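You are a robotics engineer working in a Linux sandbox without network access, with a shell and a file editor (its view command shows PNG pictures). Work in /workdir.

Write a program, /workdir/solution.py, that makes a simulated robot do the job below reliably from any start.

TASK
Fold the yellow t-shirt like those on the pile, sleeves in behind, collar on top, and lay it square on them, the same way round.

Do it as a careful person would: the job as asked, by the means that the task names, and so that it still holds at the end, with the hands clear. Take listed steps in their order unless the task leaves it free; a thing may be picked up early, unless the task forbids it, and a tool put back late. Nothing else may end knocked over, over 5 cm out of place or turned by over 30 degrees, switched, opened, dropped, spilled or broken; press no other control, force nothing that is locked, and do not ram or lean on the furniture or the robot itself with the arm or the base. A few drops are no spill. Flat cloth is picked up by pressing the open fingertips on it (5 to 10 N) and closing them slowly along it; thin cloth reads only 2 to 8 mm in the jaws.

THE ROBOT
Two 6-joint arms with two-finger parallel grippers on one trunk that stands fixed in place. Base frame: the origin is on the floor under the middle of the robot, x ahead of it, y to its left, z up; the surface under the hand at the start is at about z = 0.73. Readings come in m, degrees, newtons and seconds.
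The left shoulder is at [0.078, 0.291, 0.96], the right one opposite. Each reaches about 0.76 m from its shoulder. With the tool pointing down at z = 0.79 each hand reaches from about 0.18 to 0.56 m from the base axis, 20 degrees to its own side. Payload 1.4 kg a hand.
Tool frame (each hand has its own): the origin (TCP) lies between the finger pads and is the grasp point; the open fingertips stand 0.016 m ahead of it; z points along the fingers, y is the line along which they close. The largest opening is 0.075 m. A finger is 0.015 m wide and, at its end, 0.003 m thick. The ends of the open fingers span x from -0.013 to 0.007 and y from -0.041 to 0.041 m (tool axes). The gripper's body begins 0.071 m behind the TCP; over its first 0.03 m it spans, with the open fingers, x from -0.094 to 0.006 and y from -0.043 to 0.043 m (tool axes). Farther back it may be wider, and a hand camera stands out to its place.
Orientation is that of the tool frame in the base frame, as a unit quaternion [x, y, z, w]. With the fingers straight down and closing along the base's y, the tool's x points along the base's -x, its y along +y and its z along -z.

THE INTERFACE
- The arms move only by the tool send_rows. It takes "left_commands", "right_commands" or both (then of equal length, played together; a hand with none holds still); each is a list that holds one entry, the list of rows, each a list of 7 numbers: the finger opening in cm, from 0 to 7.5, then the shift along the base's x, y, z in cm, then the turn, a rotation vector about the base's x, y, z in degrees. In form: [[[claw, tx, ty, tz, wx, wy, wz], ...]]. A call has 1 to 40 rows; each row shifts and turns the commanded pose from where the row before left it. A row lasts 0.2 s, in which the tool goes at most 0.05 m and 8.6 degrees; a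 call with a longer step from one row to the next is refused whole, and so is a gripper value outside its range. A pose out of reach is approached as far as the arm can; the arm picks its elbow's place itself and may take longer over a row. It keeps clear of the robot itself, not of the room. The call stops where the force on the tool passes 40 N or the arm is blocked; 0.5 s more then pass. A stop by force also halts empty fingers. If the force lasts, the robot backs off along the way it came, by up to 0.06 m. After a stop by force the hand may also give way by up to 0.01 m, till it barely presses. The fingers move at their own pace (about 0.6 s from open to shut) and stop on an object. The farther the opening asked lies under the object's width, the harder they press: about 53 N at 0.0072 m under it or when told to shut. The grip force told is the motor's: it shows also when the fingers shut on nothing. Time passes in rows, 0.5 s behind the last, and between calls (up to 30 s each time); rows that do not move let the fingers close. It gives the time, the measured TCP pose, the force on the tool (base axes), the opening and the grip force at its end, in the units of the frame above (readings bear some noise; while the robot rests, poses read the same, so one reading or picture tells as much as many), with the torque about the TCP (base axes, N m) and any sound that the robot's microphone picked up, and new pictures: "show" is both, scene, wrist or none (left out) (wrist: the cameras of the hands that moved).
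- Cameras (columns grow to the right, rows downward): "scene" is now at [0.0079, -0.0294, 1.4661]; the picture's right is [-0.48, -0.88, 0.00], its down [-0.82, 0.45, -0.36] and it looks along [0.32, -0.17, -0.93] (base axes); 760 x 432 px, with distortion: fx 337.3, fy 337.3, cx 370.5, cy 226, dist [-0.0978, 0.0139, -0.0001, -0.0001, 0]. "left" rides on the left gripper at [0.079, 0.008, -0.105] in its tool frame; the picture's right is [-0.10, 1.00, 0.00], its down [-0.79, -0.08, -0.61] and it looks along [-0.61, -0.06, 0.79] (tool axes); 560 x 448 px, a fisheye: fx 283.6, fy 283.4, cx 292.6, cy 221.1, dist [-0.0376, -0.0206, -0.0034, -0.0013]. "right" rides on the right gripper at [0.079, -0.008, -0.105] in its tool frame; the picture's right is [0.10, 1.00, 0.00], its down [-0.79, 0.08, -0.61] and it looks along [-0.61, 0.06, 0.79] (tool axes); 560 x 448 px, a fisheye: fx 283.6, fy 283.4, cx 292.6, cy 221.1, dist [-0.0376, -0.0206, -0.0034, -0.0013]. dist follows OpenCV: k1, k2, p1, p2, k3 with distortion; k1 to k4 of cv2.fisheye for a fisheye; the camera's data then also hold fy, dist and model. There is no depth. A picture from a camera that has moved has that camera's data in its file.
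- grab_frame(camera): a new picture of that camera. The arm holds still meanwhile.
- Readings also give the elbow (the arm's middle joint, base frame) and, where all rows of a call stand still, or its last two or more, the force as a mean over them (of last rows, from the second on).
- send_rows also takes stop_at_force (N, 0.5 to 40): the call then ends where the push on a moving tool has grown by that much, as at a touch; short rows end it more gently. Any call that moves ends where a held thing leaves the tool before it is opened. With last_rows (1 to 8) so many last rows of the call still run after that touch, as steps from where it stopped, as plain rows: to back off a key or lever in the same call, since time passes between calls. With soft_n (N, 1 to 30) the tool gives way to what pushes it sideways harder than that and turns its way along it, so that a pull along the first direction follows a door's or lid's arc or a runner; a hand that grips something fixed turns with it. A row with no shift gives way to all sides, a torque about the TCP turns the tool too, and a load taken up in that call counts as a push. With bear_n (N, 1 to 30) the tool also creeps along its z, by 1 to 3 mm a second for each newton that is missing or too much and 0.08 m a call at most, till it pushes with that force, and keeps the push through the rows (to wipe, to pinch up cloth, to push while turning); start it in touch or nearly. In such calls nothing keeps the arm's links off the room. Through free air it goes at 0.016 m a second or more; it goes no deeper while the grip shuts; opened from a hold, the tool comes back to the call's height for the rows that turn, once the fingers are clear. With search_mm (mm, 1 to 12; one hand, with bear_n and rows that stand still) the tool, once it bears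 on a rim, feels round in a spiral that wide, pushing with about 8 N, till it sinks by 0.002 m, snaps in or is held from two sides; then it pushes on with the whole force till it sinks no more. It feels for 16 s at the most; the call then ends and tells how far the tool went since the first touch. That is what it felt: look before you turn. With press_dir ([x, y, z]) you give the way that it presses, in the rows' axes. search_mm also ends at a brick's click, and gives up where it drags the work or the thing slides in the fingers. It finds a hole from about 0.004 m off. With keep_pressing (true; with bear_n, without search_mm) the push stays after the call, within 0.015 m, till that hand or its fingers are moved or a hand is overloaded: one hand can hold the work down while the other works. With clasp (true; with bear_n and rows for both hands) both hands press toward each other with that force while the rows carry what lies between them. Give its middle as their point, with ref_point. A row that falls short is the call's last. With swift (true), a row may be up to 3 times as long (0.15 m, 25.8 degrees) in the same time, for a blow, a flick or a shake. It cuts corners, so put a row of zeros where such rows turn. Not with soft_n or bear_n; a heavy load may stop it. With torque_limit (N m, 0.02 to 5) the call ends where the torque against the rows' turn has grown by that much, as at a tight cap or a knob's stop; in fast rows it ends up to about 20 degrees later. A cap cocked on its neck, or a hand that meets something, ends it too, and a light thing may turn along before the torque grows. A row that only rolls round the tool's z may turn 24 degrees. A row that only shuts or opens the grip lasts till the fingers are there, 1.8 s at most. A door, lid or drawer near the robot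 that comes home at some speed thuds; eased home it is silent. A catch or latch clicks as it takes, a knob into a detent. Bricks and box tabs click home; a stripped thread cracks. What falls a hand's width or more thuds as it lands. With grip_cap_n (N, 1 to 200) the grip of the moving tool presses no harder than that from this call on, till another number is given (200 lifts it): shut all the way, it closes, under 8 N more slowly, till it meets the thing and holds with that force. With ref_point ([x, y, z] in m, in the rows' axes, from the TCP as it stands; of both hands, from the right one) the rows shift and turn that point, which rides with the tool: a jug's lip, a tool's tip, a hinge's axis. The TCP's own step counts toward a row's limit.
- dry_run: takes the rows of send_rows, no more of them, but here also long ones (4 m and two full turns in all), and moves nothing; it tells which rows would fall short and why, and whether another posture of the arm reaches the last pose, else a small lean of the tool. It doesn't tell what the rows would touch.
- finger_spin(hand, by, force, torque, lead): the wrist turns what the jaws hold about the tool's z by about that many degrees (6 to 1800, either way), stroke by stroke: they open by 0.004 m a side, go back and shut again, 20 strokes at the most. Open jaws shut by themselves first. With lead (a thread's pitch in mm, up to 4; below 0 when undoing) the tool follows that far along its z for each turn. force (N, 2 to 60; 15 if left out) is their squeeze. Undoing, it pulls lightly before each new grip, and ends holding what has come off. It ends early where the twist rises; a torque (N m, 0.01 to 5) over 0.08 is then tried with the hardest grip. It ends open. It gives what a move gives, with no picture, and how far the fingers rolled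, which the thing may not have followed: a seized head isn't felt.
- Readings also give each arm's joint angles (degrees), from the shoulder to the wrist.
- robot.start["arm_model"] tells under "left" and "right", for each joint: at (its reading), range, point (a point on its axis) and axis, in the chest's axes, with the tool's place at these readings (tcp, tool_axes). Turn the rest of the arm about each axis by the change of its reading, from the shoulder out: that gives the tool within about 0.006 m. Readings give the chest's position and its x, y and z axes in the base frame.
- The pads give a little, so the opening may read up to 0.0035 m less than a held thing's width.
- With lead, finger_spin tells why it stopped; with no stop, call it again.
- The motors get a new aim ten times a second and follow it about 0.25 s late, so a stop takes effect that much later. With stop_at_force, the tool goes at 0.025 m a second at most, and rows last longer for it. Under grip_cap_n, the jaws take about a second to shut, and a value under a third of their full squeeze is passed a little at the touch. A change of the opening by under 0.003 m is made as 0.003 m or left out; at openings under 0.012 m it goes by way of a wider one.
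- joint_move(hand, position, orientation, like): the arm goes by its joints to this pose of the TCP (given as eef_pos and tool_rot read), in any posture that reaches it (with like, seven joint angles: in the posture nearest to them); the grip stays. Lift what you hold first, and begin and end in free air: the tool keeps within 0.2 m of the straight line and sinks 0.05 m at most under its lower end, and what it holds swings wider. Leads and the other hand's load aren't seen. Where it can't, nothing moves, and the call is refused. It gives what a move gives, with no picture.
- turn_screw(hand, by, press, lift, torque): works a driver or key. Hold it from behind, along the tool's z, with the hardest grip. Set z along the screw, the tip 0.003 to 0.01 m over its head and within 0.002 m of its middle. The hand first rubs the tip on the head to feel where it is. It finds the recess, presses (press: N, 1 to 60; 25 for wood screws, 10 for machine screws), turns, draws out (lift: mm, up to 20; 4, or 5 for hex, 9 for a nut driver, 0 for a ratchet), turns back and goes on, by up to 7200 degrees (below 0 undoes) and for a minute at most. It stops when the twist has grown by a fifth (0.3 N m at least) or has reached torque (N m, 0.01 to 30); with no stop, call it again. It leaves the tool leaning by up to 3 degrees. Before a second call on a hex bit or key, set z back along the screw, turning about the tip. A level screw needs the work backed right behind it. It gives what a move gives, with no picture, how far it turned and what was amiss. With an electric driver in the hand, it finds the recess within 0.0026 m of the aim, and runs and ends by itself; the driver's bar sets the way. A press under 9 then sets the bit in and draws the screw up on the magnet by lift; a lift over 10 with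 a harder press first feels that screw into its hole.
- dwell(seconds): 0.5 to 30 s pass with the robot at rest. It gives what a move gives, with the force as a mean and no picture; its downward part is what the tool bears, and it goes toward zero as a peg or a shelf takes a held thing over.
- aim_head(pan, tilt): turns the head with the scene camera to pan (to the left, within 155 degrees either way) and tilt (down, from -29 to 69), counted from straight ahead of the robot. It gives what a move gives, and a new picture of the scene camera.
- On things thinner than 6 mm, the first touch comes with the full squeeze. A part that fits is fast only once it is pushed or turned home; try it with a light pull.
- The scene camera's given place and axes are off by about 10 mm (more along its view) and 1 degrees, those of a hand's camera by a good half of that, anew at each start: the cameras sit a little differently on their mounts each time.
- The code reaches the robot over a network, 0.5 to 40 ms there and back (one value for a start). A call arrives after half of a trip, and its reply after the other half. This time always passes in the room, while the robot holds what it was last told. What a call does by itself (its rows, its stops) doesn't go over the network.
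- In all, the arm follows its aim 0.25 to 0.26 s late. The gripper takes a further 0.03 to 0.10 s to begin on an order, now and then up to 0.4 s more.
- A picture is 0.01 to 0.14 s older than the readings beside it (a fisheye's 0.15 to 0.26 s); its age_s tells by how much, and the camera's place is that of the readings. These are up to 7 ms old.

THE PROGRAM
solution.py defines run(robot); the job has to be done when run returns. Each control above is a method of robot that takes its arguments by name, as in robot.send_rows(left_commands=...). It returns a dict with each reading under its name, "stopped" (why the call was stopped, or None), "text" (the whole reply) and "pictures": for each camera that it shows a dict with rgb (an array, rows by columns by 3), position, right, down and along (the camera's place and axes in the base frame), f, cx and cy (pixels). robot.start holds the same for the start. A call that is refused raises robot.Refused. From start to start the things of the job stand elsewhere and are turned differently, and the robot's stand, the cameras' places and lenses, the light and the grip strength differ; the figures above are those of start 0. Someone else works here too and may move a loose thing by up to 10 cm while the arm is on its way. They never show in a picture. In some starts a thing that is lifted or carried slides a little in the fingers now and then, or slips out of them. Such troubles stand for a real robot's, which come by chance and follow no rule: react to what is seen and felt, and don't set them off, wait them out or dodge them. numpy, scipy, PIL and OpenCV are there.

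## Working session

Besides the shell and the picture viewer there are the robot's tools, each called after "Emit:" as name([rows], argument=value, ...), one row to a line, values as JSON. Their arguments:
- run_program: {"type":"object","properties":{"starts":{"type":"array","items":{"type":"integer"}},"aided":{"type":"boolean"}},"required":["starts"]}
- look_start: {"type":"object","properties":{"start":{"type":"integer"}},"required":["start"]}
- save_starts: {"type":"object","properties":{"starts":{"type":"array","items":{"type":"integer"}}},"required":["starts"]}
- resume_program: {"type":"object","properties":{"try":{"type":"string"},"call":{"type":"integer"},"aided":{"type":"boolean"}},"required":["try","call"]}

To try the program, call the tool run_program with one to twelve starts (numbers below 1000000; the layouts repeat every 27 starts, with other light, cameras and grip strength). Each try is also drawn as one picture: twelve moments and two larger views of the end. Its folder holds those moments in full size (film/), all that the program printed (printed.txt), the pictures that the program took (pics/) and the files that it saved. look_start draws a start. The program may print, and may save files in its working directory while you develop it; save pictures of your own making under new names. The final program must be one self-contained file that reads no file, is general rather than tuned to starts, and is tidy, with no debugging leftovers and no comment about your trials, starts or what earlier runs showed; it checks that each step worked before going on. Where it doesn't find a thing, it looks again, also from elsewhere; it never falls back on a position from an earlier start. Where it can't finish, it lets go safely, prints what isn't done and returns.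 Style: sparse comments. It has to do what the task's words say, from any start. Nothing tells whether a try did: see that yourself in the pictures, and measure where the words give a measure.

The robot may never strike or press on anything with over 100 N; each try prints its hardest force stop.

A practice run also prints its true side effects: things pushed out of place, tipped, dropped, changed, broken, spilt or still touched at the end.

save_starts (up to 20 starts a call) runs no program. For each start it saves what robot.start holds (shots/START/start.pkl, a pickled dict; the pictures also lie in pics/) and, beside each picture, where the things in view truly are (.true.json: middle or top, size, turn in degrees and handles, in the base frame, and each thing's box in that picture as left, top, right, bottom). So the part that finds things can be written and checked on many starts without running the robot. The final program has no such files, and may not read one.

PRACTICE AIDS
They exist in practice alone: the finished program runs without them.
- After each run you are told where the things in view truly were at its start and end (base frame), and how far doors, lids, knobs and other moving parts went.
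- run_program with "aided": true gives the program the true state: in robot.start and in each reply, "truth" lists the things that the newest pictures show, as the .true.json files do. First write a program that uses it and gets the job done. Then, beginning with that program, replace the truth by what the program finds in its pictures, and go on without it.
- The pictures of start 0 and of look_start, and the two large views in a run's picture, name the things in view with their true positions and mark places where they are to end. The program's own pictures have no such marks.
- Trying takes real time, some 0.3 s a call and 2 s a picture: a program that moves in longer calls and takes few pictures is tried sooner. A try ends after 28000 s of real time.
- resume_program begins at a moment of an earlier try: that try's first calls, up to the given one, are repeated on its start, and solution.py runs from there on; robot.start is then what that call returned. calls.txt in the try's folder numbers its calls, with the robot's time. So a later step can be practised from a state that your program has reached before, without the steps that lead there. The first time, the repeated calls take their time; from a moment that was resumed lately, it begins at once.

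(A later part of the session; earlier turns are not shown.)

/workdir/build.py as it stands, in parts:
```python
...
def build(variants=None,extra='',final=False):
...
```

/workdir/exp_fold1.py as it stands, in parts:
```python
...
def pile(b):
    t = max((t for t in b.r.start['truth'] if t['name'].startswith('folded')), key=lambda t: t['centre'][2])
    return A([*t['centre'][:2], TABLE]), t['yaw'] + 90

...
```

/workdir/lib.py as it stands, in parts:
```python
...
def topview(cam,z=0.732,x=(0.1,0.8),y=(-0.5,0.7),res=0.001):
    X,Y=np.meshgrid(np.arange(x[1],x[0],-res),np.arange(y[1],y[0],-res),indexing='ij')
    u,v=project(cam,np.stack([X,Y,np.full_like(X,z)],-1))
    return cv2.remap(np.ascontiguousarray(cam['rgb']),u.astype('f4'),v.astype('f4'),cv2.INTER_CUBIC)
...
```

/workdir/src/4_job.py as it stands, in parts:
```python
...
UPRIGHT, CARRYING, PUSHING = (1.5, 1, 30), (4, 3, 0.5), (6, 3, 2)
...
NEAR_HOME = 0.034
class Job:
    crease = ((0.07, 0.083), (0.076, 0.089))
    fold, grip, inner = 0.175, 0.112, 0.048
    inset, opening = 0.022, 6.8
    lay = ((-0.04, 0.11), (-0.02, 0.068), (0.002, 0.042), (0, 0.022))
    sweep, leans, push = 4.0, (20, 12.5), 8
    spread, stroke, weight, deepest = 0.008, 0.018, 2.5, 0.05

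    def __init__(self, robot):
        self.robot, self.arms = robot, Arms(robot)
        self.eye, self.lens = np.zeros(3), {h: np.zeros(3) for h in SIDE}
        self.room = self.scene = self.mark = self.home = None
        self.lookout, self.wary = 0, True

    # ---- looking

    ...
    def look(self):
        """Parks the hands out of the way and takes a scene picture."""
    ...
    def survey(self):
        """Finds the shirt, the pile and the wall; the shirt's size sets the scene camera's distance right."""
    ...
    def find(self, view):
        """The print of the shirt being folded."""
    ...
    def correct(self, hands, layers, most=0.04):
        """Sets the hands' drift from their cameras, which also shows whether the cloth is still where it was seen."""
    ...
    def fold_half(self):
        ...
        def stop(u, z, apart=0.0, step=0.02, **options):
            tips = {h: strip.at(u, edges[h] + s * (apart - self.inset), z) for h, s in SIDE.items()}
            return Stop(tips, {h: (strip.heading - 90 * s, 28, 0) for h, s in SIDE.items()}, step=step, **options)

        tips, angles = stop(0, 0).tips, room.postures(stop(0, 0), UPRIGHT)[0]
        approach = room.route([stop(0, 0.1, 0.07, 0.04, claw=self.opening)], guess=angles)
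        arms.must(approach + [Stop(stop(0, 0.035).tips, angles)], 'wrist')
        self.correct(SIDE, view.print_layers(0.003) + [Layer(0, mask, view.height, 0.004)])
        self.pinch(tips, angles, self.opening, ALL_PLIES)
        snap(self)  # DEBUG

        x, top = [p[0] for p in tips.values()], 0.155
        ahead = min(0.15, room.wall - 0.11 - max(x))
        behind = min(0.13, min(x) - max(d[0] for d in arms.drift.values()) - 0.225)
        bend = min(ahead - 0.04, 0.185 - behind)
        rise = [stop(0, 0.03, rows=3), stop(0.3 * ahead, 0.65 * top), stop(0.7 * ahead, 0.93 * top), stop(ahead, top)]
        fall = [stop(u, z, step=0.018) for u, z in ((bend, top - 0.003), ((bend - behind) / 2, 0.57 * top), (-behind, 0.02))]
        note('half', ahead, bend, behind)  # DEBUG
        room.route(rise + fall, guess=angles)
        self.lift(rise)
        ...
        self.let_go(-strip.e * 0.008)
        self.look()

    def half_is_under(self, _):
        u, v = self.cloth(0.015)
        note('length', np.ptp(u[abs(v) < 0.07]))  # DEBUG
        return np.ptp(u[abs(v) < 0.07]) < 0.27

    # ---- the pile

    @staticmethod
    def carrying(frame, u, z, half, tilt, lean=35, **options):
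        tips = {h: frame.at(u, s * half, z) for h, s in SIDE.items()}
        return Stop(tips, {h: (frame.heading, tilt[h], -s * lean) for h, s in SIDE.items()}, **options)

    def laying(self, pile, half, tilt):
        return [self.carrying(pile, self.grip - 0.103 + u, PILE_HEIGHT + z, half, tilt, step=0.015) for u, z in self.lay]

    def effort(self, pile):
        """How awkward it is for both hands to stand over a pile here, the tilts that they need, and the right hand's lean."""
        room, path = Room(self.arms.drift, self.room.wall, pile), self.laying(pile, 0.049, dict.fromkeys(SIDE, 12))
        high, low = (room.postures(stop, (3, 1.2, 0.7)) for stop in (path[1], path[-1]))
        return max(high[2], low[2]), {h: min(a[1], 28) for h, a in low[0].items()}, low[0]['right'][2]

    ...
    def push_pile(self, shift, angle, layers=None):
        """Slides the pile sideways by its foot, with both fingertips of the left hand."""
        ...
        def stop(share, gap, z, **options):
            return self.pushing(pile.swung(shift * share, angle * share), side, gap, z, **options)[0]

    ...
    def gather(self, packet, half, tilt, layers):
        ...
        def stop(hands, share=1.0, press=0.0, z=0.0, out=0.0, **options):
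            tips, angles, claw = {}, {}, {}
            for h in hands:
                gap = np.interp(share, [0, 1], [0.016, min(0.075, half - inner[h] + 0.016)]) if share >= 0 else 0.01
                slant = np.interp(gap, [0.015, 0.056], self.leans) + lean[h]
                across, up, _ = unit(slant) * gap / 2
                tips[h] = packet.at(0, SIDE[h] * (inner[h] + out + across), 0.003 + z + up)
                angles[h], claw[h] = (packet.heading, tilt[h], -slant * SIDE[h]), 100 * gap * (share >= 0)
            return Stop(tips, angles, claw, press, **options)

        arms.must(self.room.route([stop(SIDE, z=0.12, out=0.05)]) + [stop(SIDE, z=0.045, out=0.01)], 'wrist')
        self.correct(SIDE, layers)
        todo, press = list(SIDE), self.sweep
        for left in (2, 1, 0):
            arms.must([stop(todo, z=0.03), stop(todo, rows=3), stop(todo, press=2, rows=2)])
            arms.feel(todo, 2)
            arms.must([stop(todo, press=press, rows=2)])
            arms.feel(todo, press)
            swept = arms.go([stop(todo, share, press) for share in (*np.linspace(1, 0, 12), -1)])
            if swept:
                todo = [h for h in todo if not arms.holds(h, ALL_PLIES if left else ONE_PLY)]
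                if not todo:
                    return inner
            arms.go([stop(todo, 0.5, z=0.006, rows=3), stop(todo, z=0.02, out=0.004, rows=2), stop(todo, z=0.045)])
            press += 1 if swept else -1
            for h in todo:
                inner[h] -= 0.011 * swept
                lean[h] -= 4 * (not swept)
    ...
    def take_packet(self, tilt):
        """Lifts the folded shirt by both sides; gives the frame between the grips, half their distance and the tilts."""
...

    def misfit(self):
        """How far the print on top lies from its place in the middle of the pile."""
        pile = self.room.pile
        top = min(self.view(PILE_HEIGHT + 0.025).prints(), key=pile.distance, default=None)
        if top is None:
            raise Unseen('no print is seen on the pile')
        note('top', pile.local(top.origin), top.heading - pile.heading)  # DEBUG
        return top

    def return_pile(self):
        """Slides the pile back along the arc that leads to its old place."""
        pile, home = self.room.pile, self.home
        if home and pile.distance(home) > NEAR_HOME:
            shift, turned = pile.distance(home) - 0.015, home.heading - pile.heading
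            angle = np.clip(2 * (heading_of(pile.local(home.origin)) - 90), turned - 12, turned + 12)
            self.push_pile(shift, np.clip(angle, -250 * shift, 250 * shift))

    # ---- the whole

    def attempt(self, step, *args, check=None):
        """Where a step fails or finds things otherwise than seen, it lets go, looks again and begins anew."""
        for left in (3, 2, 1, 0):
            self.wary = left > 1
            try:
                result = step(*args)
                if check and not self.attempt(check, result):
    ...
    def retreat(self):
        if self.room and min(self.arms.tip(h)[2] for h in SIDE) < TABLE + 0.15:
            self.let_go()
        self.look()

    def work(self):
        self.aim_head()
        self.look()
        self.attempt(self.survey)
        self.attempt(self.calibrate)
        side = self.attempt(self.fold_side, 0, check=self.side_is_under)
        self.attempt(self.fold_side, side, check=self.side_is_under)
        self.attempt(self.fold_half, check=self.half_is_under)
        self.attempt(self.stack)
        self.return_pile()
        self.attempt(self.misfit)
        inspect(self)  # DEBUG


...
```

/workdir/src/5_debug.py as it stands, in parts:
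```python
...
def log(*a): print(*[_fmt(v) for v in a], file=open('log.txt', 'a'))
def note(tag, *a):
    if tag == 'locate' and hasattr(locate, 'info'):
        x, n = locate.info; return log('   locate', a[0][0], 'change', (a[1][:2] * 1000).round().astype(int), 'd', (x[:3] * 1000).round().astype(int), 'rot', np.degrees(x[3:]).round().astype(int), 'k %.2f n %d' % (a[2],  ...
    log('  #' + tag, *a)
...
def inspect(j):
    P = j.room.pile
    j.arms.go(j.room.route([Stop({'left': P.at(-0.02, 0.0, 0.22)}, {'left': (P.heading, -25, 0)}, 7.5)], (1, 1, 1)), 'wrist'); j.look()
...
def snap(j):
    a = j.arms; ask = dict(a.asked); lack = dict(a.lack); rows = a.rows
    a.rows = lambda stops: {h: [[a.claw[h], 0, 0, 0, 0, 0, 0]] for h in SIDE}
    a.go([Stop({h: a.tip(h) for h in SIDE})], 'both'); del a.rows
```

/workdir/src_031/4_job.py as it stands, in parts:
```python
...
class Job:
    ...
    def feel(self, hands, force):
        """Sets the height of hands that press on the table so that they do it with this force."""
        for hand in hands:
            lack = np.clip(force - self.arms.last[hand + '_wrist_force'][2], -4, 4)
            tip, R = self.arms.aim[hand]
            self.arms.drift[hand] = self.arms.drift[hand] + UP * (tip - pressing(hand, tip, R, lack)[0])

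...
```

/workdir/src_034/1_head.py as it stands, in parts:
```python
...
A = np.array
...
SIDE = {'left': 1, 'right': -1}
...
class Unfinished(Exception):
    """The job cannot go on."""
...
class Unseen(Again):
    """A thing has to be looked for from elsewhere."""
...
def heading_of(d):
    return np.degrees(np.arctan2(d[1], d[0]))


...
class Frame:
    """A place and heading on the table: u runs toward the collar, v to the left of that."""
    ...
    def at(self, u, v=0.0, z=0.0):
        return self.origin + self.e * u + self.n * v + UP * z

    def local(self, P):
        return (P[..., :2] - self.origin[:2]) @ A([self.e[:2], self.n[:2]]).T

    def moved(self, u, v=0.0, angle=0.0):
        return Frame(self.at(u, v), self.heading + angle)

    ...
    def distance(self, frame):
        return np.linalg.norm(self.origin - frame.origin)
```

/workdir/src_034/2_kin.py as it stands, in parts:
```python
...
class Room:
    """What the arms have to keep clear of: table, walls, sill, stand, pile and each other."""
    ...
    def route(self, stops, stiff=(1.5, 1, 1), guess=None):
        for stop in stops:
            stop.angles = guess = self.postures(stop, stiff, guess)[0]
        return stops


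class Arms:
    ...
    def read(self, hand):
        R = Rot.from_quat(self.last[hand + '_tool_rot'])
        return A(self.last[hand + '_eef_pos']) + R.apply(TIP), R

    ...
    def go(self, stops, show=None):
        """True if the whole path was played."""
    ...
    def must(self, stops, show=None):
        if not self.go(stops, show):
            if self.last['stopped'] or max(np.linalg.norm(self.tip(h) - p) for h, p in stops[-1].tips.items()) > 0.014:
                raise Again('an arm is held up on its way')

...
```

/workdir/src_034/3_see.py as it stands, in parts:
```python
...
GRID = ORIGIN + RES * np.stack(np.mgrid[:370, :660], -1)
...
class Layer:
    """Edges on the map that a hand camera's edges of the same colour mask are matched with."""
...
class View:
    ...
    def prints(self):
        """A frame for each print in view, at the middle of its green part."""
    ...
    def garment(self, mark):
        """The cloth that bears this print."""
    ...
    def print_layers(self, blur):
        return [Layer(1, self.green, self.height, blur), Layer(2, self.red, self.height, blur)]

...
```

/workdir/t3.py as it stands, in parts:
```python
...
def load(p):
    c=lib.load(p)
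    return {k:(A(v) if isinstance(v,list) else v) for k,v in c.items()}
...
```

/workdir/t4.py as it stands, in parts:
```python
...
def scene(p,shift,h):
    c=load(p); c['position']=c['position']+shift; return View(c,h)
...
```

```bash
cd /workdir && cat > rs.py <<'E'
"""rs.py RUN s 'dict(...)' mode : builds a program that resumes after the half fold"""
import sys,glob,json,re,pickle,os,numpy as np,lib
from build import build
def state(run,s):
    d=f'runs/{run}_start{s}'; L=open(d+'/log.txt').read(); f=f'/workdir/state_{run}_{s}.json'
    if os.path.exists(f): return json.load(open(f))
    build(); import importlib, solution as S; importlib.reload(S)
    def cam(p):
        c=lib.load(p[:-5]); return {k:np.array(v) if isinstance(v,list) and k!='truth' else v for k,v in c.items()}
    class R: start=pickle.load(open(f'shots/{s}/start.pkl','rb'))
    j=S.Job(R); j.scene=cam(sorted(glob.glob(d+'/p*look_work_scene.json'))[0]); j.survey()
    W={h:json.load(open(sorted(glob.glob(d+f'/p*_gather_{h}.json'))[0])) for h in ('left','right')}
    t=float(re.findall(r'look_fold_half +r\d+ t([\d.]+)',L)[-1]); C=[l.split() for l in open(d+'/calls.txt')]
    call=int(min(C,key=lambda c:abs(float(c[1])-t))[0])
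    T=[q for q in json.load(open(sorted(glob.glob(d+'/p*look_fold_half_scene.json'))[-1]))['truth'] if q['name']=='yellow t-shirt'][0]
    out=dict(call=call,eye=j.eye.tolist(),wall=float(j.room.wall),pile=[j.room.pile.origin[:2].tolist(),float(j.room.pile.heading)],mark=T['centre'][:2],
             lens={h:W[h]['lens'] for h in W},drift={h:W[h]['drift'] for h in W})
    json.dump(out,open(f,'w')); return out
if __name__=='__main__':
    run,s=sys.argv[1:3]; st=state(run,s); var=eval(sys.argv[3]) if len(sys.argv)>3 else {}; mode=sys.argv[4] if len(sys.argv)>4 else 'lift'
    build(extra='STATE=%r\nVAR=%r\nMODE=%r\n'%(st,var,mode)+open('rs_work.py').read())
    print(f'{run}_start{s} call',st['call'])
E
cat > rs_work.py <<'E'
def hem(j,tag):
    T=[t for t in j.arms.last.get('truth') or [] if t['name']=='yellow t-shirt']
    if T:
        t=T[0]; m='%s hem %s neck %s top %.3f open %.2f'%(tag,(A(t['own_corners'][:2])*1000).astype(int).tolist(),(A(t['neck'])*1000).astype(int).tolist(),t['top_z'],t['lies_open']); print(m); log('  #'+m)
def _work(s):
    s.__dict__.update(VAR); log('var',str(VAR)); print(VAR)
    s.eye=A(STATE['eye']); s.lens={h:A(v) for h,v in STATE['lens'].items()}; s.arms.drift.update({h:A(v) for h,v in STATE['drift'].items()})
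    s.room=Room(s.arms.drift,STATE['wall'],Frame(*STATE['pile'])); s.mark=Frame(STATE['mark'],0); s.scene=s.robot.start['pictures']['scene']
    hem(s,'start')
    if 'square' in MODE:
        s.square_up(); hem(s,'squared')
    if 'lift' in MODE:
        s.take_packet(s.effort(s.room.pile)[1]); hem(s,'lifted')
    if 'stack' in MODE:
        s.attempt(s.stack); hem(s,'stacked'); s.return_pile(); inspect(s)
Job.work=_work
E
python3 - <<'E'
import re
t=open('/workdir/src/4_job.py').read()
t=t.replace("""            swept = arms.go([stop(todo, share, press) for share in (*np.linspace(1, 0, 12), -1)])
""","""            if getattr(self, 'watch', 0):  # DEBUG
                for part in ((1,), (0.9, 0.8, 0.7), (0.6, 0.5, 0.4), (0.3, 0.2, 0.1), (0, -1)):  # DEBUG
                    swept = arms.go([stop(todo, share, press) for share in part], 'both'); hem(self, 'part')  # DEBUG
            else:  # DEBUG
              swept = arms.go([stop(todo, share, press) for share in (*np.linspace(1, 0, 12), -1)])
""")
open('/workdir/src/4_job.py','w').write(t)
E
python3 rs.py 035 4 "dict(watch=1,inner=.04,deepest=.06)" lift
```

```text
035_start4 call 36
```

Emit:
resume_program(try="035_start4", call=36, aided=true)

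```text
start 4: the program ran to its end; ended at 118 s after 9 calls; force stops 0; side effects: class tee is still touched; picture: runs/036_start4/film.png
truly, at the start (base frame, m): yellow t-shirt middle [0.401, -0.084, 0.732], its own corners (two of the hem, then the upper outer ends) [[0.202, 0.074, 0.732], [0.19, -0.227, 0.732], [0.493, -0.318, 0.733], [0.51, 0.142, 0.733]], the middle of its top edge [0.581, -0.091, 0.732], 100% lying open; folded yellow t-shirt middle [0.351, 0.29, 0.76], turned -82.0 degrees; folded yellow t-shirt middle [0.344, 0.297, 0.74], turned -85.0 degrees; checked towel middle [0.256, -0.541, 0.752], its own corners [[0.225, -0.435, 0.731], [0.184, -0.504, 0.731], [0.321, -0.659, 0.731], [0.336, -0.485, 0.737]], 22% lying open; teal tray middle [0.522, -0.56, 0.742], turned -90.0 degrees
truly, at the end (base frame, m): yellow t-shirt middle [0.296, -0.006, 0.852], its own corners (two of the hem, then the upper outer ends) [[0.341, 0.034, 0.884], [0.364, 0.02, 0.785], [0.344, -0.048, 0.819], [0.361, 0.006, 0.854]], the middle of its top edge [0.388, -0.015, 0.853], 23% lying open; folded yellow t-shirt middle [0.351, 0.29, 0.76], turned -82.0 degrees; folded yellow t-shirt middle [0.344, 0.297, 0.74], turned -85.0 degrees
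{'watch': 1, 'inner': 0.04, 'deepest': 0.06}
start hem [[371, 49, 735], [382, -39, 736]] neck [426, -13, 732] top 0.770 open 0.35
part hem [[371, 49, 735], [382, -39, 736]] neck [426, -13, 732] top 0.769 open 0.35
part hem [[371, 50, 736], [382, -39, 736]] neck [425, -12, 732] top 0.768 open 0.35
part hem [[371, 47, 737], [382, -36, 736]] neck [426, -12, 732] top 0.767 open 0.34
part hem [[372, 41, 738], [382, -27, 737]] neck [428, -8, 737] top 0.771 open 0.31
part hem [[372, 36, 738], [381, -24, 737]] neck [427, -7, 741] top 0.775 open 0.28
lifted hem [[341, 34, 884], [363, 20, 785]] neck [388, -15, 853] top 0.918 open 0.23
```

```bash
cd /workdir; cat runs/036_start4/log.txt | cut -c1-170 | grep -v truth; python3 - <<'E'
import glob
from PIL import Image, ImageDraw
d='runs/036_start4'
W=Image.new('RGB',(1800,900))
for r,h in enumerate(('left','right')):
    P=sorted(glob.glob(d+f'/p??_gather_{h}.png'))
    for i,p in enumerate(P): W.paste(Image.open(p).crop((130,70,450,390)).resize((300,300),Image.BICUBIC),(i*300,r*300))
import lib,numpy as np
P=sorted(glob.glob(d+'/p??_gather_scene.png'))
for i,p in enumerate(P):
    c=lib.load(p[:-4]); W.paste(Image.fromarray(lib.topview(c,z=0.74,x=(0.17,0.47),y=(-0.16,0.14),res=0.001)),((i+1)*300,600))
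W.save('v/b.png')
E
```

```text
variant {}
var {'watch': 1, 'inner': 0.04, 'deepest': 0.06}
  #start hem [[371, 49, 735], [382, -39, 736]] neck [426, -13, 732] top 0.770 open 0.35
  #packet [0.327,-0.025,0.73] 0.035 [[0.089,-0.091],[0.093,-0.095],[0.101,-0.103],[0.109,-0.111],[0.111,-0.117]] 0.214
gather           r406 t100.5 | l 0.335 0.066 0.796 (0 12 -12) e[6,2,7] Fz 1 g 74.7/0 | r 0.342 -0.091 0.793 (0 12 12) e[2,-4,6] Fz 2 g 75.0/0
   locate l change [-7,-1] d [-10,-3,1] rot [3,0,-1] k 0.96 n 230
   locate r change [6,13] d [-8,-14,2] rot [0,0,-7] k 0.87 n 224
gather           r414 t103.3 | l 0.336 0.058 0.742 (0 12 -14) e[3,4,2] Fz 4 g 74.7/0 | r 0.333 -0.092 0.741 (0 11 11) e[0,-4,2] Fz 2 g 75.0/0
gather           r420 t104.2 | l 0.336 0.058 0.742 (0 12 -14) e[3,4,0] Fz 1 g 74.7/0 | r 0.329 -0.095 0.739 (0 10 11) e[-5,-6,-2] Fz 3 g 75.0/0
gather           r426 t105.0 | l 0.336 0.059 0.742 (0 12 -14) e[3,5,0] Fz 5 g 74.7/0 | r 0.329 -0.095 0.739 (0 10 11) e[-5,-6,0] Fz 4 g 75.0/0
  #part hem [[371, 49, 735], [382, -39, 736]] neck [426, -13, 732] top 0.769 open 0.35
gather           r442 t107.2 | l 0.334 0.060 0.739 (1 11 -12) e[1,14,-1] Fz 6 g 57.3/1 | r 0.327 -0.094 0.736 (0 10 10) e[-6,-14,-1] Fz 5 g 57.3/1
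  #part hem [[371, 50, 736], [382, -39, 736]] neck [425, -12, 732] top 0.768 open 0.35
gather           r464 t109.9 | l 0.334 0.050 0.739 (1 11 -15) e[1,13,0] Fz 10 g 39.7/0 | r 0.328 -0.087 0.735 (0 10 11) e[-5,-16,-1] Fz 6 g 39.4/1
  #part hem [[371, 47, 737], [382, -36, 736]] neck [426, -12, 732] top 0.767 open 0.34
gather           r484 t112.1 | l 0.335 0.037 0.739 (1 11 -19) e[1,9,1] Fz 15 g 22.0/4 | r 0.331 -0.071 0.734 (0 11 16) e[-3,-8,0] Fz 5 g 22.6/0
  #part hem [[372, 41, 738], [382, -27, 737]] neck [428, -8, 737] top 0.771 open 0.31
gather           r506 t114.5 | l 0.334 0.029 0.741 (1 11 -21) e[1,6,5] Fz 10 g 7.7/54 | r 0.333 -0.063 0.735 (0 11 18) e[-1,-6,3] Fz 6 g 4.7/54
  #part hem [[372, 36, 738], [381, -24, 737]] neck [427, -7, 741] top 0.775 open 0.28
lift             r541 t117.8 | l 0.305 0.028 0.892 (1 11 -35) e[1,6,-9] Fz -1 g 7.4/52 | r 0.301 -0.064 0.892 (-1 11 33) e[-3,-8,-6] Fz -2 g 4.7/57
  #lifted hem [[341, 34, 884], [363, 20, 785]] neck [388, -15, 853] top 0.918 open 0.23
```

View /workdir/v/b.png

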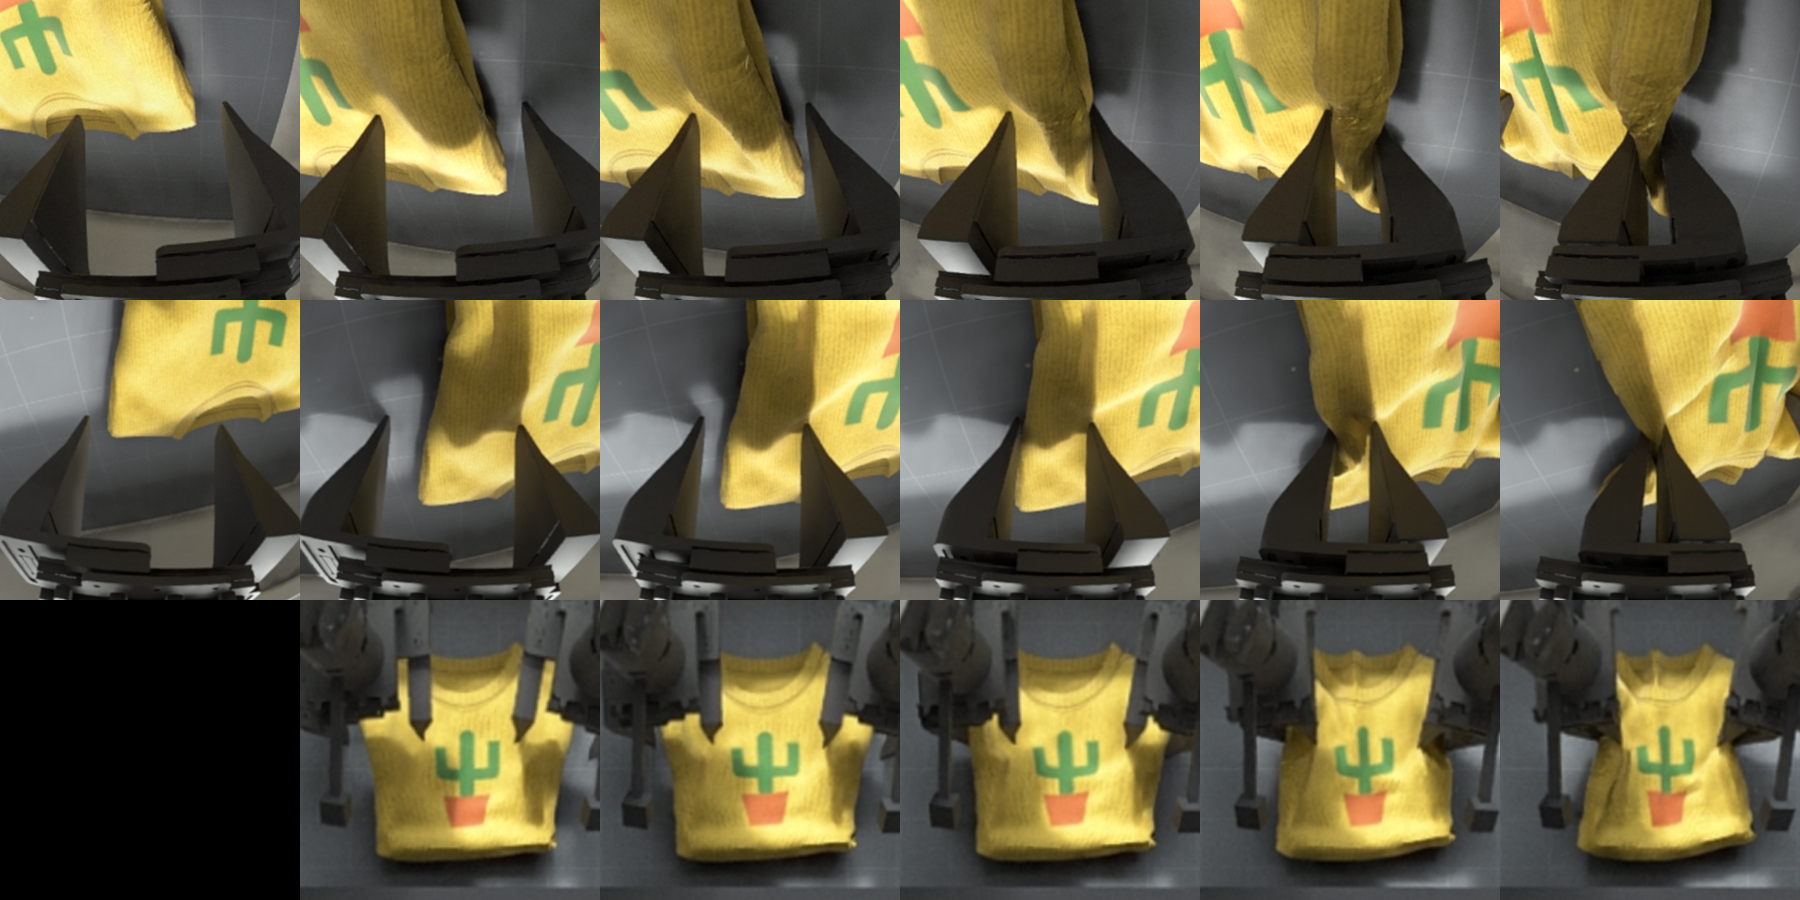

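```bash
cd /workdir && python3 - <<'E'
t=open('/workdir/src/4_job.py').read()
t=t.replace("""    # ---- the pile

""","""    def square_up(self):
        \"\"\"Slides the shoulders sideways on the mat, so that the chest lies square over the lower half.\"\"\"
        arms, view = self.arms, self.view(0.012)
        mark = self.find(self.view(0.02))
        mask = view.garment(mark)
        neck = mark.moved(mark.local(GRID[mask])[:, 0].max())
        pivot = neck.moved(-0.2, np.sign(self.shift) * 0.075)
        tilt = dict.fromkeys(SIDE, 12)

        def stop(share, z, **options):
            frame = pivot.moved(0, 0, share * np.degrees(self.shift / 0.15)).moved(0.2, -np.sign(self.shift) * 0.075)
            return self.carrying(frame, -0.036, z, 0.06, tilt, 25, claw=0, **options)

        arms.must(self.room.route([stop(0, 0.12), stop(0, 0.05)], CARRYING), 'wrist')
        self.correct(SIDE, self.view(0.02).print_layers(0.003) + [Layer(0, mask, view.height, 0.006)])
        arms.must(self.room.route([stop(0, 0.008, step=0.02), stop(0, 0.006, press=self.hold, rows=2)], CARRYING))
        arms.feel(SIDE, self.hold)
        arms.go(self.room.route([stop(f, 0.006, press=self.hold, step=0.005) for f in (0, 0.5, 1)] + [stop(1, 0.04, step=0.015), stop(1, 0.12)], CARRYING))
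        self.look()

    # ---- the pile

""")
t=t.replace("""                tips[h] = packet.at(0, SIDE[h] * (inner[h] + out + across), 0.003 + z + up)""","""                tips[h] = packet.at(0, SIDE[h] * (inner[h] + out + across - self.lead * np.interp(share, [0, 0.35, 0.85, 1], [0.4, 1, 1, 0])), 0.003 + z + up)""")
t=t.replace("    sweep, leans, push = 4.0, (20, 12.5), 8\n","    sweep, leans, push = 4.0, (20, 12.5), 8\n    lead, hold = 0.0, 3\n")
open('/workdir/src/4_job.py','w').write(t)
E
python3 rs.py 035 4 "dict(inner=.04,deepest=.06,lead=.012)" lift
```

```text
035_start4 call 36
```

Emit:
resume_program(try="035_start4", call=36, aided=true)

```text
start 4: the program ran to its end; ended at 110 s after 5 calls; force stops 0; side effects: class tee is still touched; picture: runs/037_start4/film.png
truly, at the start (base frame, m): yellow t-shirt middle [0.401, -0.084, 0.732], its own corners (two of the hem, then the upper outer ends) [[0.202, 0.074, 0.732], [0.19, -0.227, 0.732], [0.493, -0.318, 0.733], [0.51, 0.142, 0.733]], the middle of its top edge [0.581, -0.091, 0.732], 100% lying open; folded yellow t-shirt middle [0.351, 0.29, 0.76], turned -82.0 degrees; folded yellow t-shirt middle [0.344, 0.297, 0.74], turned -85.0 degrees; checked towel middle [0.256, -0.541, 0.752], its own corners [[0.225, -0.435, 0.731], [0.184, -0.504, 0.731], [0.321, -0.659, 0.731], [0.336, -0.485, 0.737]], 22% lying open; teal tray middle [0.522, -0.56, 0.742], turned -90.0 degrees
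truly, at the end (base frame, m): yellow t-shirt middle [0.291, -0.012, 0.871], its own corners (two of the hem, then the upper outer ends) [[0.341, 0.037, 0.886], [0.351, -0.043, 0.863], [0.361, -0.029, 0.855], [0.354, 0.004, 0.859]], the middle of its top edge [0.387, -0.017, 0.857], 26% lying open; folded yellow t-shirt middle [0.351, 0.29, 0.76], turned -82.0 degrees; folded yellow t-shirt middle [0.344, 0.297, 0.74], turned -85.0 degrees
truly, parts that move: second window handle turns from 0 (shut) to 90 (open) degrees: 0 at the start, 0 to 0 on the way, 0 at the end
{'inner': 0.04, 'deepest': 0.06, 'lead': 0.012}
start hem [[371, 49, 735], [382, -39, 736]] neck [426, -13, 732] top 0.770 open 0.35
lifted hem [[341, 37, 886], [351, -43, 863]] neck [388, -17, 857] top 0.917 open 0.26
```

```bash
cd /workdir && python3 rs.py 035 19 "dict(shift=0.025)" square
```

```text
035_start19 call 36
```

Emit:
resume_program(try="035_start19", call=36, aided=true)

```text
start 19: the program ran to its end; ended at 106 s after 4 calls; force stops 0; side effects: none; picture: runs/038_start19/film.png
truly, at the start (base frame, m): yellow t-shirt middle [0.409, 0.01, 0.732], its own corners (two of the hem, then the upper outer ends) [[0.198, 0.152, 0.732], [0.21, -0.149, 0.732], [0.519, -0.216, 0.733], [0.501, 0.244, 0.733]], the middle of its top edge [0.589, 0.017, 0.732], 100% lying open; checked towel middle [0.256, -0.441, 0.752], its own corners [[0.225, -0.335, 0.731], [0.184, -0.404, 0.731], [0.321, -0.559, 0.731], [0.336, -0.385, 0.737]], 22% lying open; folded yellow t-shirt middle [0.468, 0.353, 0.76], turned -84.0 degrees; folded yellow t-shirt middle [0.462, 0.359, 0.74], turned -86.0 degrees
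truly, at the end (base frame, m): yellow t-shirt middle [0.317, 0.023, 0.743], its own corners (two of the hem, then the upper outer ends) [[0.366, 0.123, 0.744], [0.387, 0.006, 0.736], [0.331, 0.03, 0.748], [0.352, 0.023, 0.75]], the middle of its top edge [0.433, 0.038, 0.732], 32% lying open; checked towel middle [0.256, -0.441, 0.752], its own corners [[0.225, -0.335, 0.731], [0.184, -0.404, 0.731], [0.321, -0.559, 0.731], [0.336, -0.385, 0.737]], 22% lying open; folded yellow t-shirt middle [0.468, 0.353, 0.76], turned -84.0 degrees; folded yellow t-shirt middle [0.462, 0.359, 0.74], turned -86.0 degrees; second window handle middle [0.679, -0.244, 1.327], turned to 0.0 degrees (shut 0.0, open 90.0); teal tray middle [0.522, -0.46, 0.742], turned -90.0 degrees
truly, parts that move: second window handle turns from 0 (shut) to 90 (open) degrees: 0 at the start, 0 to 0 on the way, 0 at the end
{'shift': 0.025}
start hem [[375, 108, 744], [381, -11, 736]] neck [429, 13, 732] top 0.766 open 0.31
squared hem [[366, 123, 744], [387, 6, 736]] neck [433, 38, 732] top 0.765 open 0.32
```

```bash
cd /workdir && grep -v truth runs/037_start4/log.txt | cut -c1-170; grep -v truth runs/038_start19/log.txt | cut -c1-170; cat > ab.py <<'E'
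import sys,glob,numpy as np,lib
from PIL import Image, ImageDraw
def norm(a):
    a=a.astype(float); return np.clip((a/np.percentile(a,98))**0.9*235,0,255).astype('u1')
ims=[]
for k in sys.argv[1:]:
    d,tag=k.split(':'); r,s=d.split('_')
    for p in sorted(glob.glob(f'runs/{r}_start{s}/p??_{tag}.png')):
        c=lib.load(p[:-4]); c['position']=np.array(c['position'])+c['eye']; m=[t for t in c['truth'] if t['name']=='yellow t-shirt'][0]['centre']; w=0.15
        im=Image.fromarray(norm(lib.topview(c,z=0.74 if m[2]<0.77 else 0.785,x=(m[0]-w,m[0]+w),y=(m[1]-w,m[1]+w),res=0.001))); ImageDraw.Draw(im).text((3,3),d+' '+p.split('/')[-1],fill='red'); ims.append(im)
n=min(6,len(ims)); W=Image.new('RGB',(300*n,300*((len(ims)+n-1)//n)))
for i,im in enumerate(ims): W.paste(im,(i%n*300,i//n*300))
W.save('v/a.png')
E
python3 ab.py 035_19:look_fold_half_scene 038_19:look*scene
```

```text
variant {}
var {'inner': 0.04, 'deepest': 0.06, 'lead': 0.012}
  #start hem [[371, 49, 735], [382, -39, 736]] neck [426, -13, 732] top 0.770 open 0.35
  #packet [0.326,-0.025,0.73] -0.023 [[0.089,-0.091],[0.093,-0.095],[0.101,-0.103],[0.109,-0.111],[0.111,-0.117]] 0.216
gather           r7 t100.4 | l 0.334 0.066 0.797 (0 12 -12) e[6,1,7] Fz 1 g 74.7/0 | r 0.342 -0.092 0.794 (0 12 12) e[3,-4,6] Fz 1 g 75.0/0
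   locate l change [-7,-1] d [-10,-2,0] rot [2,0,-1] k 0.95 n 229
   locate r change [5,14] d [-8,-13,2] rot [0,0,-6] k 0.85 n 226
gather           r27 t102.9 | l 0.335 0.058 0.742 (0 12 -13) e[3,4,2] Fz 2 g 74.7/0 | r 0.333 -0.093 0.742 (0 11 11) e[0,-4,3] Fz 2 g 75.0/0
gather           r43 t104.0 | l 0.335 0.059 0.741 (0 12 -13) e[2,5,-1] Fz 3 g 74.7/0 | r 0.329 -0.096 0.738 (0 10 11) e[-4,-7,-3] Fz 2 g 75.0/0
gather           r115 t107.7 | l 0.336 0.019 0.742 (0 11 -21) e[4,2,6] Fz 8 g 7.7/53 | r 0.334 -0.056 0.735 (0 12 18) e[1,-4,3] Fz 6 g 7.7/14
lift             r167 t110.0 | l 0.303 0.029 0.891 (1 10 -35) e[1,8,-9] Fz -3 g 7.4/52 | r 0.301 -0.062 0.891 (-1 10 33) e[-2,-6,-6] Fz -2 g 7.4/12
  #lifted hem [[341, 37, 886], [351, -43, 863]] neck [388, -17, 857] top 0.917 open 0.26
variant {}
var {'shift': 0.025}
  #start hem [[375, 108, 744], [381, -11, 736]] neck [429, 13, 732] top 0.766 open 0.31
square_up        r618 t97.2 | l 0.401 0.066 0.792 (0 13 -24) e[8,5,12] Fz 1 g 0.0/38 | r 0.396 -0.038 0.794 (-1 11 24) e[3,-3,9] Fz 2 g 0.0/39
   locate l change [2,-4] d [9,-6,4] rot [-6,-3,-2] k 0.86 n 207
   locate r change [0,1] d [6,-24,-1] rot [-1,-1,1] k 1.00 n 230
square_up        r627 t99.9 | l 0.388 0.069 0.739 (0 12 -19) e[1,6,6] Fz 1 g 0.0/38 | r 0.391 -0.038 0.741 (-1 11 24) e[0,-3,4] Fz 5 g 0.0/39
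square_up        r655 t103.8 | l 0.389 0.094 0.854 (9 12 -19) e[2,4,1] Fz -2 g 0.0/38 | r 0.408 -0.012 0.846 (6 10 24) e[-3,-6,-9] Fz -1 g 0.0/38
look_square_up   r660 t106.3 | l 0.352 0.336 1.086 (1 51 4) e[5,2,3] Fz -1 g 0.0/38 | r 0.353 -0.306 1.082 (-1 49 0) e[0,-2,-3] Fz -4 g 0.0/38
  #squared hem [[366, 123, 744], [387, 6, 736]] neck [433, 38, 732] top 0.765 open 0.32
```

View /workdir/v/a.png

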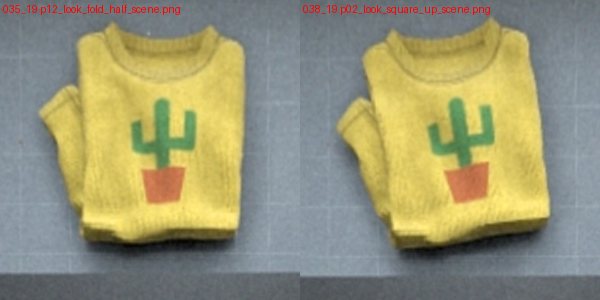

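```bash
cd /workdir && cat > hs.py <<'E'
import sys,glob,json,re,numpy as np,solution as S
def tt(p): return [t for t in json.load(open(p))['truth'] if t['name']=='yellow t-shirt'][0]
def fr(t):
    c=np.array(t['corners']); c=c[np.argsort(c[:,0])]; m=c[:2].mean(0); F=S.Frame(m,S.heading_of(c[2:].mean(0)-m)); q=F.local(c)*1000; a,f=q[:2],q[2:]
    return F,np.r_[a[np.argsort(-a[:,1])],f[np.argsort(-f[:,1])]]
for run in sys.argv[1].split(','):
  X=[]
  for d in sorted(glob.glob(f'runs/{run}_start*')):
    try: P=sorted(glob.glob(d+'/p*look_fold_side_scene.json')); a=tt(P[-1]); b=tt(sorted(glob.glob(d+'/p*look_fold_half_scene.json'))[-1])
    except Exception: continue
    first=int(re.findall(r'#side (\S+)',open(d+'/log.txt').read())[0])
    F,c=fr(a); G,e=fr(b); o=F.local(np.array(a['own_corners']))*1000; p=G.local(np.array(b['own_corners']))*1000
    X.append([first,c[0,1]*2,c[2,1]*2,*o[0],*o[1],*o[2],*o[3],F.local(np.array(a['neck']))[1]*1000,e[0,1]*2,e[2,1]*2,*p[0],*p[1],e[1,0]-e[0,0],G.local(np.array(b['neck']))[1]*1000])
    if len(sys.argv)>2: print(d[5:].ljust(12),' '.join('%5d'%x for x in X[-1]))
  X=np.array(X)
  print(run.ljust(12),' '.join(n.rjust(5) for n in 'first hemW shW hLu hLv hRu hRv sRu sRv sLu sLv nk nearW farW pLu pLv pRu pRv fold nk'.split()))
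  for f in (1,-1):
    Y=X[X[:,0]==f]
    if len(Y): print(('n=%d'%len(Y)).ljust(12),' '.join('%5d'%x for x in Y.mean(0))); print(' '*12,' '.join('%5d'%x for x in Y.std(0)))
E
python3 hs.py 030,031,032,033,034,035; grep -n "crease = " src_03*/4_job.py
```

```text
030          first  hemW   shW   hLu   hLv   hRu   hRv   sRu   sRv   sLu   sLv    nk nearW  farW   pLu   pLv   pRu   pRv  fold    nk
n=10             1   170   167    -4    37     5   -21   297    27   284   -16    -3   159   189   149    57   145   -47    -1    -2
                 0     8     9     4     6     6    11    12    15    10    20     5     7    13     7    23     8    16     6     9
n=2             -1   171   154    -1    23     2   -41   270    25   284   -33     1   154   180   141    59   153   -41    10     4
                 0     2     3     6     3     6     0     3    16     6     0     3     1     6    17     4    11     6     6     3
031          first  hemW   shW   hLu   hLv   hRu   hRv   sRu   sRv   sLu   sLv    nk nearW  farW   pLu   pLv   pRu   pRv  fold    nk
n=6              1   152   151    -3    23     8    -2   298    -8   288   -11   -12   148   186   147    42   133   -30    -4   -11
                 0     7    16     3    10     7    12    13    44     7    27    13     8    10    10    24    15    11     6     8
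n=6             -1   151   157     0    15     4   -23   292    19   289   -15     6   150   186   156    43   149   -39    -5     6
                 0    13    16     3    12     7    16     7    18     4    12     8     4    16    10    16     9     9     8    10
032          first  hemW   shW   hLu   hLv   hRu   hRv   sRu   sRv   sLu   sLv    nk nearW  farW   pLu   pLv   pRu   pRv  fold    nk
n=6              1   169   165    -5    35     7   -25   302    18   283   -30    -3   164   187   149    66   131   -52    -6    -3
                 0     7    12     1     7     8    14     6    25     8     8     1     7    12     7    29    17    22     9     6
n=6             -1   170   164    -1    28     4   -39   290    17   287   -16     5   163   187   149    59   142   -43     3     3
                 0    13     9     4    13    14     4     6    24     9    15     3     7    18    10    18    14    23    10    11
033          first  hemW   shW   hLu   hLv   hRu   hRv   sRu   sRv   sLu   sLv    nk nearW  farW   pLu   pLv   pRu   pRv  fold    nk
n=6              1   172   167    -5    39     2   -26   297    12   287   -20    -7   160   194   143    65   141   -54    -1    -4
                 0     9     7     2    11     4     6    10    16    11    17     4     5    14    12    29     8     9     5     7
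n=6             -1   160   176     0    17     2   -34   297    12   300   -16     7   160   192   148    47   136   -62    -4     3
                 0    11     9     0     9     6    14     8    19     8    17     2     9    12     5    14    14    24    10     6
034          first  hemW   shW   hLu   hLv   hRu   hRv   sRu   sRv   sLu   sLv    nk nearW  farW   pLu   pLv   pRu   pRv  fold    nk
n=9              1   164   172    -2    31     7   -20   301    11   290   -29    -6   160   199   138    48   136   -42     1    -6
                 0    11     6     2    12     6    12     7    29     9    16     3     8    10    10    11    11     8     9     8
n=3             -1   167   168    -2    28    -1   -30   287     6   301   -32     4   163   195   150    42   144   -63    -1     1
                 0     7    18     2     7     2     4    18    16     4     7     3     5    16     3     8    12    29     4     7
035          first  hemW   shW   hLu   hLv   hRu   hRv   sRu   sRv   sLu   sLv    nk nearW  farW   pLu   pLv   pRu   pRv  fold    nk
n=9              1   160   160    -4    26     5   -14   298    13   287    -2    -4   155   192   145    53   148   -36     3    -2
                 0     5    12     2     8     6     7    10    16    10    33     6     9    16     9    13    10    15     7     8
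n=3             -1   168   158    -6    38    -1   -25   286   -20   284   -22     1   156   170   154    68   153   -44    -2    -1
                 0     1     6     2     6     2     5    12    13     6    10     3     3     5     6    22     1    14     5     2
src_030/4_job.py:11:    crease = {'far': 0.076, 'near': 0.088}
src_031/4_job.py:11:    crease = {'far': 0.073, 'near': 0.084}
src_032/4_job.py:12:    crease = {'far': 0.077, 'near': 0.092}
src_033/4_job.py:10:    crease = {'far': 0.078, 'near': 0.088}
src_034/4_job.py:10:    crease = {'far': 0.078, 'near': 0.088}
```

```bash
cd /workdir && cat > pm.py <<'E'
import sys,glob,json,re,numpy as np,solution as S
def pl(p):
    T=json.load(open(p)).get('truth') or []; return sorted([q for q in T if q['name'].startswith('folded')],key=lambda q:-q['centre'][2])
for run in sys.argv[1].split(','):
  for d in sorted(glob.glob(f'runs/{run}_start*')):
    P=sorted(glob.glob(d+'/p*look*scene.json')); a=pl(P[0]); out=''
    if not any('push' in p for p in P) or len(a)<2: continue
    for p in P:
        if 'push' in p or p==P[-1]:
            b=pl(p); out+=' |'
            for x,y in zip(a,b):
                F=S.Frame(x['centre'],x['yaw']+90); out+=' (%d,%d,%d)'%(*(F.local(np.array(y['centre']))*1000),y['yaw']-x['yaw'])
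    print(d[5:].ljust(12),out,re.findall(r'#pile \S+ \S+ (-\S+ \S+)',open(d+'/log.txt').read()))
E
python3 pm.py 032,033,034,035
```

```text
032_start0    | (0,-34,-3) (3,-34,-3) | (3,-16,-1) (4,-26,-2) ['-0.030 -10.000']
032_start15   | (-6,-37,-10) (-5,-37,-10) | (-2,-20,-5) (-2,-22,-4) ['-0.030 -10.000']
032_start17   | (-16,-106,-9) (-11,-108,-9) | (-2,-19,1) (-2,-30,-1) ['-0.105 -5.000']
032_start2    | (1,-38,-8) (3,-41,-8) | (5,-19,0) (6,-21,1) ['-0.030 -10.000']
032_start22   | (-7,-56,-18) (0,-52,-19) | (-1,-13,-6) (3,-17,-8) ['-0.060 -20.000']
032_start24   | (-27,-199,-17) (-3,-172,-8) | (5,-13,-8) (19,-16,-8) ['-0.195 -35.000']
032_start6    | (-18,-61,-21) (-15,-63,-21) | (0,-17,-10) (0,-22,-9) ['-0.060 -20.000']
033_start0    | (0,-45,-8) (4,-45,-8) | (3,-27,-4) (5,-34,-5) | (3,-27,-4) (5,-34,-5) ['-0.045 -15.000']
033_start15   | (-2,-38,-10) (-1,-38,-10) | (1,-21,-3) (2,-21,-3) | (1,-21,-3) (2,-21,-3) ['-0.030 -10.000']
033_start17   | (-10,-130,-10) (-4,-132,-10) | (5,-34,3) (7,-38,4) | (5,-34,3) (7,-38,4) ['-0.120 -5.000']
033_start19   | (0,-29,-5) (1,-32,-6) | (0,-31,-6) (1,-33,-7) ['-0.030 -5.000']
033_start2    | (2,-40,-8) (3,-43,-8) | (5,-20,1) (6,-21,2) | (5,-20,1) (6,-21,2) ['-0.030 -10.000']
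033_start22   | (-2,-40,-13) (4,-36,-14) | (3,-7,-4) (7,-9,-5) | (3,-7,-4) (7,-9,-5) ['-0.045 -15.000']
033_start24   | (-2,-154,-5) (2,-155,-5) | (1,-24,2) (3,-27,0) | (1,-24,2) (3,-27,0) ['-0.165 -10.000']
033_start6    | (-21,-76,-23) (-18,-78,-22) | (0,-19,-7) (1,-24,-6) | (0,-19,-7) (1,-24,-6) ['-0.075 -20.000']
033_start9    | (-1,-29,-11) (2,-31,-11) | (-1,-29,-11) (2,-31,-11) ['-0.030 -10.000']
034_start2    | (2,-40,-8) (3,-43,-8) | (6,-19,1) (7,-21,2) | (6,-19,1) (7,-21,2) ['-0.030 -10.000']
034_start25   | (-2,-28,1) (0,-28,0) | (-2,-28,1) (0,-28,0) ['-0.030 -0.000']
034_start8    | (0,-36,-9) (1,-36,-8) | (0,-29,-5) (1,-30,-5) | (0,-29,-5) (1,-30,-5) ['-0.030 -10.000']
035_start0    | (3,-28,-3) (6,-28,-3) | (7,-62,-5) (11,-63,-5) | (12,-21,1) (14,-36,-3) | (12,-21,1) (14,-36,-3) ['-0.030 -10.000', '-0.030 -10.000']
035_start12   | (-3,-86,-5) (0,-87,-5) | (0,-40,4) (3,-43,5) | (0,-40,4) (3,-43,5) ['-0.090 -0.000']
035_start19   | (-2,-24,-7) (-1,-26,-8) | (-2,-24,-7) (-1,-26,-8) ['-0.030 -10.000']
035_start2    | (0,-37,-8) (1,-40,-8) | (4,-18,0) (4,-20,1) | (4,-18,0) (4,-20,1) ['-0.030 -10.000']
```

```bash
cd /workdir && cp -r src src_035 && python3 - <<'E'
import re
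t=open('/workdir/src/4_job.py').read()
a=t.index('    def square_up'); b=t.index('    # ---- the pile'); t=t[:a]+t[b:]
t=t.replace("np.interp(share, [0, 0.35, 0.85, 1], [0.4, 1, 1, 0])","np.interp(share, [0, 0.35, 0.85, 1], [0.3, 1, 1, 0])")
t=t.replace("    lead, hold = 0.0, 3\n","    lead, top = 0.012, 0.152\n")
t=t.replace("x, top = [p[0] for p in tips.values()], 0.155","x, top = [p[0] for p in tips.values()], self.top")
t=t.replace("crease = ((0.07, 0.083), (0.076, 0.089))","crease = ((0.075, 0.081), (0.077, 0.087))")
t=t.replace("fold, grip, inner = 0.175, 0.112, 0.048","fold, grip, inner = 0.171, 0.11, 0.046")
t=t.replace("0.008, 0.018, 2.5, 0.05","0.005, 0.011, 2.5, 0.058")
t=t.replace("        snap(self)  # DEBUG\n","")
a=t.index('    def misfit'); b=t.index('    # ---- the whole')
t=t[:a]+'''    def top_print(self):
        top = min(self.view(self.room.pile_height - 0.01).prints(), key=self.room.pile.distance, default=None)
        if top is None or top.distance(self.room.pile) > 0.15:
            raise Unseen('no print is seen on the pile')
        return top

    def check_stack(self):
        pile, top = self.room.pile, self.top_print()
        note('top', pile.local(top.origin), top.heading - pile.heading)  # DEBUG
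        if any(mark.distance(pile) > 0.13 for mark in self.view(0.02).prints()):
            raise Unfinished('the shirt lies beside the pile')
        if top.distance(pile.moved(0.015)) > 0.04 or abs(top.heading - pile.heading) > 25:
            raise Unfinished('the shirt does not lie square on the pile')

    def return_pile(self):
        """Slides the pile back along the arc that leads to its old place."""
        for _ in range(3):
            pile, home = self.room.pile, self.home
            if pile.distance(home) < NEAR_HOME:
                return
            shift, turned = pile.local(home.origin)[1] - 0.005, home.heading - pile.heading
            angle = np.clip(2 * (heading_of(pile.local(home.origin)) - 90), turned - 12, turned + 12)
            if shift < 0.015:
                break
            before = self.top_print()
            self.push_pile(shift, np.clip(angle, -250 * shift, 250 * shift))
            after = self.top_print()
            self.room.pile = Frame(pile.origin + after.origin - before.origin, pile.heading + after.heading - before.heading)
            note('returned', home.local(self.room.pile.origin), self.room.pile.heading - home.heading)  # DEBUG
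        if self.room.pile.distance(self.home) > 0.05:
            raise Unfinished('the pile is not back in its place')

'''+t[b:]
a=t.index("        self.return_pile()\n")
t=t[:a]+'''        self.attempt(self.check_stack)

    def tidy(self):
        if self.home:
            self.attempt(self.return_pile)
        inspect(self)  # DEBUG


def run(robot):
    job = Job(robot)
    for part in (job.work, job.tidy):
        try:
            part()
        except (Unfinished, robot.Refused) as why:
            print('Not done:', why)
            job.retreat()
'''
open('/workdir/src/4_job.py','w').write(t)
E
sed -i 's/s.attempt(s.stack); hem(s,.stacked.); s.return_pile(); inspect(s)/s.attempt(s.stack); hem(s,"stacked")/' rs_work.py
cat > b2.py <<'E'
from build import build
D=dict(inner=.042)
S=dict(spread=.009)
T=dict(top=.14)
build({2:{**D},4:{**D,**S},16:{**T},18:{**D,**T},20:{**D,**S,**T},23:{},12:{**D,**S},0:{**S,**T},9:{**S},19:{**S,**T},7:{**D,**T},13:{}})
E
python3 b2.py && python3 fake.py 14 3 2>&1 | tail -5; python3 b2.py; grep -n "grip - 0.103\|0.1 + self.grip" src/4_job.py
```

```text
  #effort (np.float64(-59.540535802609305), 0, 0)
  #pile [0.369,0.35,0.73] 4.529 0 0
  #packet [0.324,0.01,0.73] 1.055 [[0.093,-0.093],[0.091,-0.093],[0.096,-0.096],[0.098,-0.098],[0.101,-0.097]] 0.217
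  #pile print 0.000 0.000
  #top [-0.044,-0.014] 2.870
300:        return [self.carrying(pile, self.grip - 0.103 + u, PILE_HEIGHT + z, half, tilt, step=0.015) for u, z in self.lay]
405:        packet = packet.moved((u[abs(v) < 0.06].min() + u.max()) / 2 - 0.1 + self.grip)
444:            frame = packet.moved(back).toward(pile.moved(self.grip - 0.103 + self.lay[0][0]), share)
```

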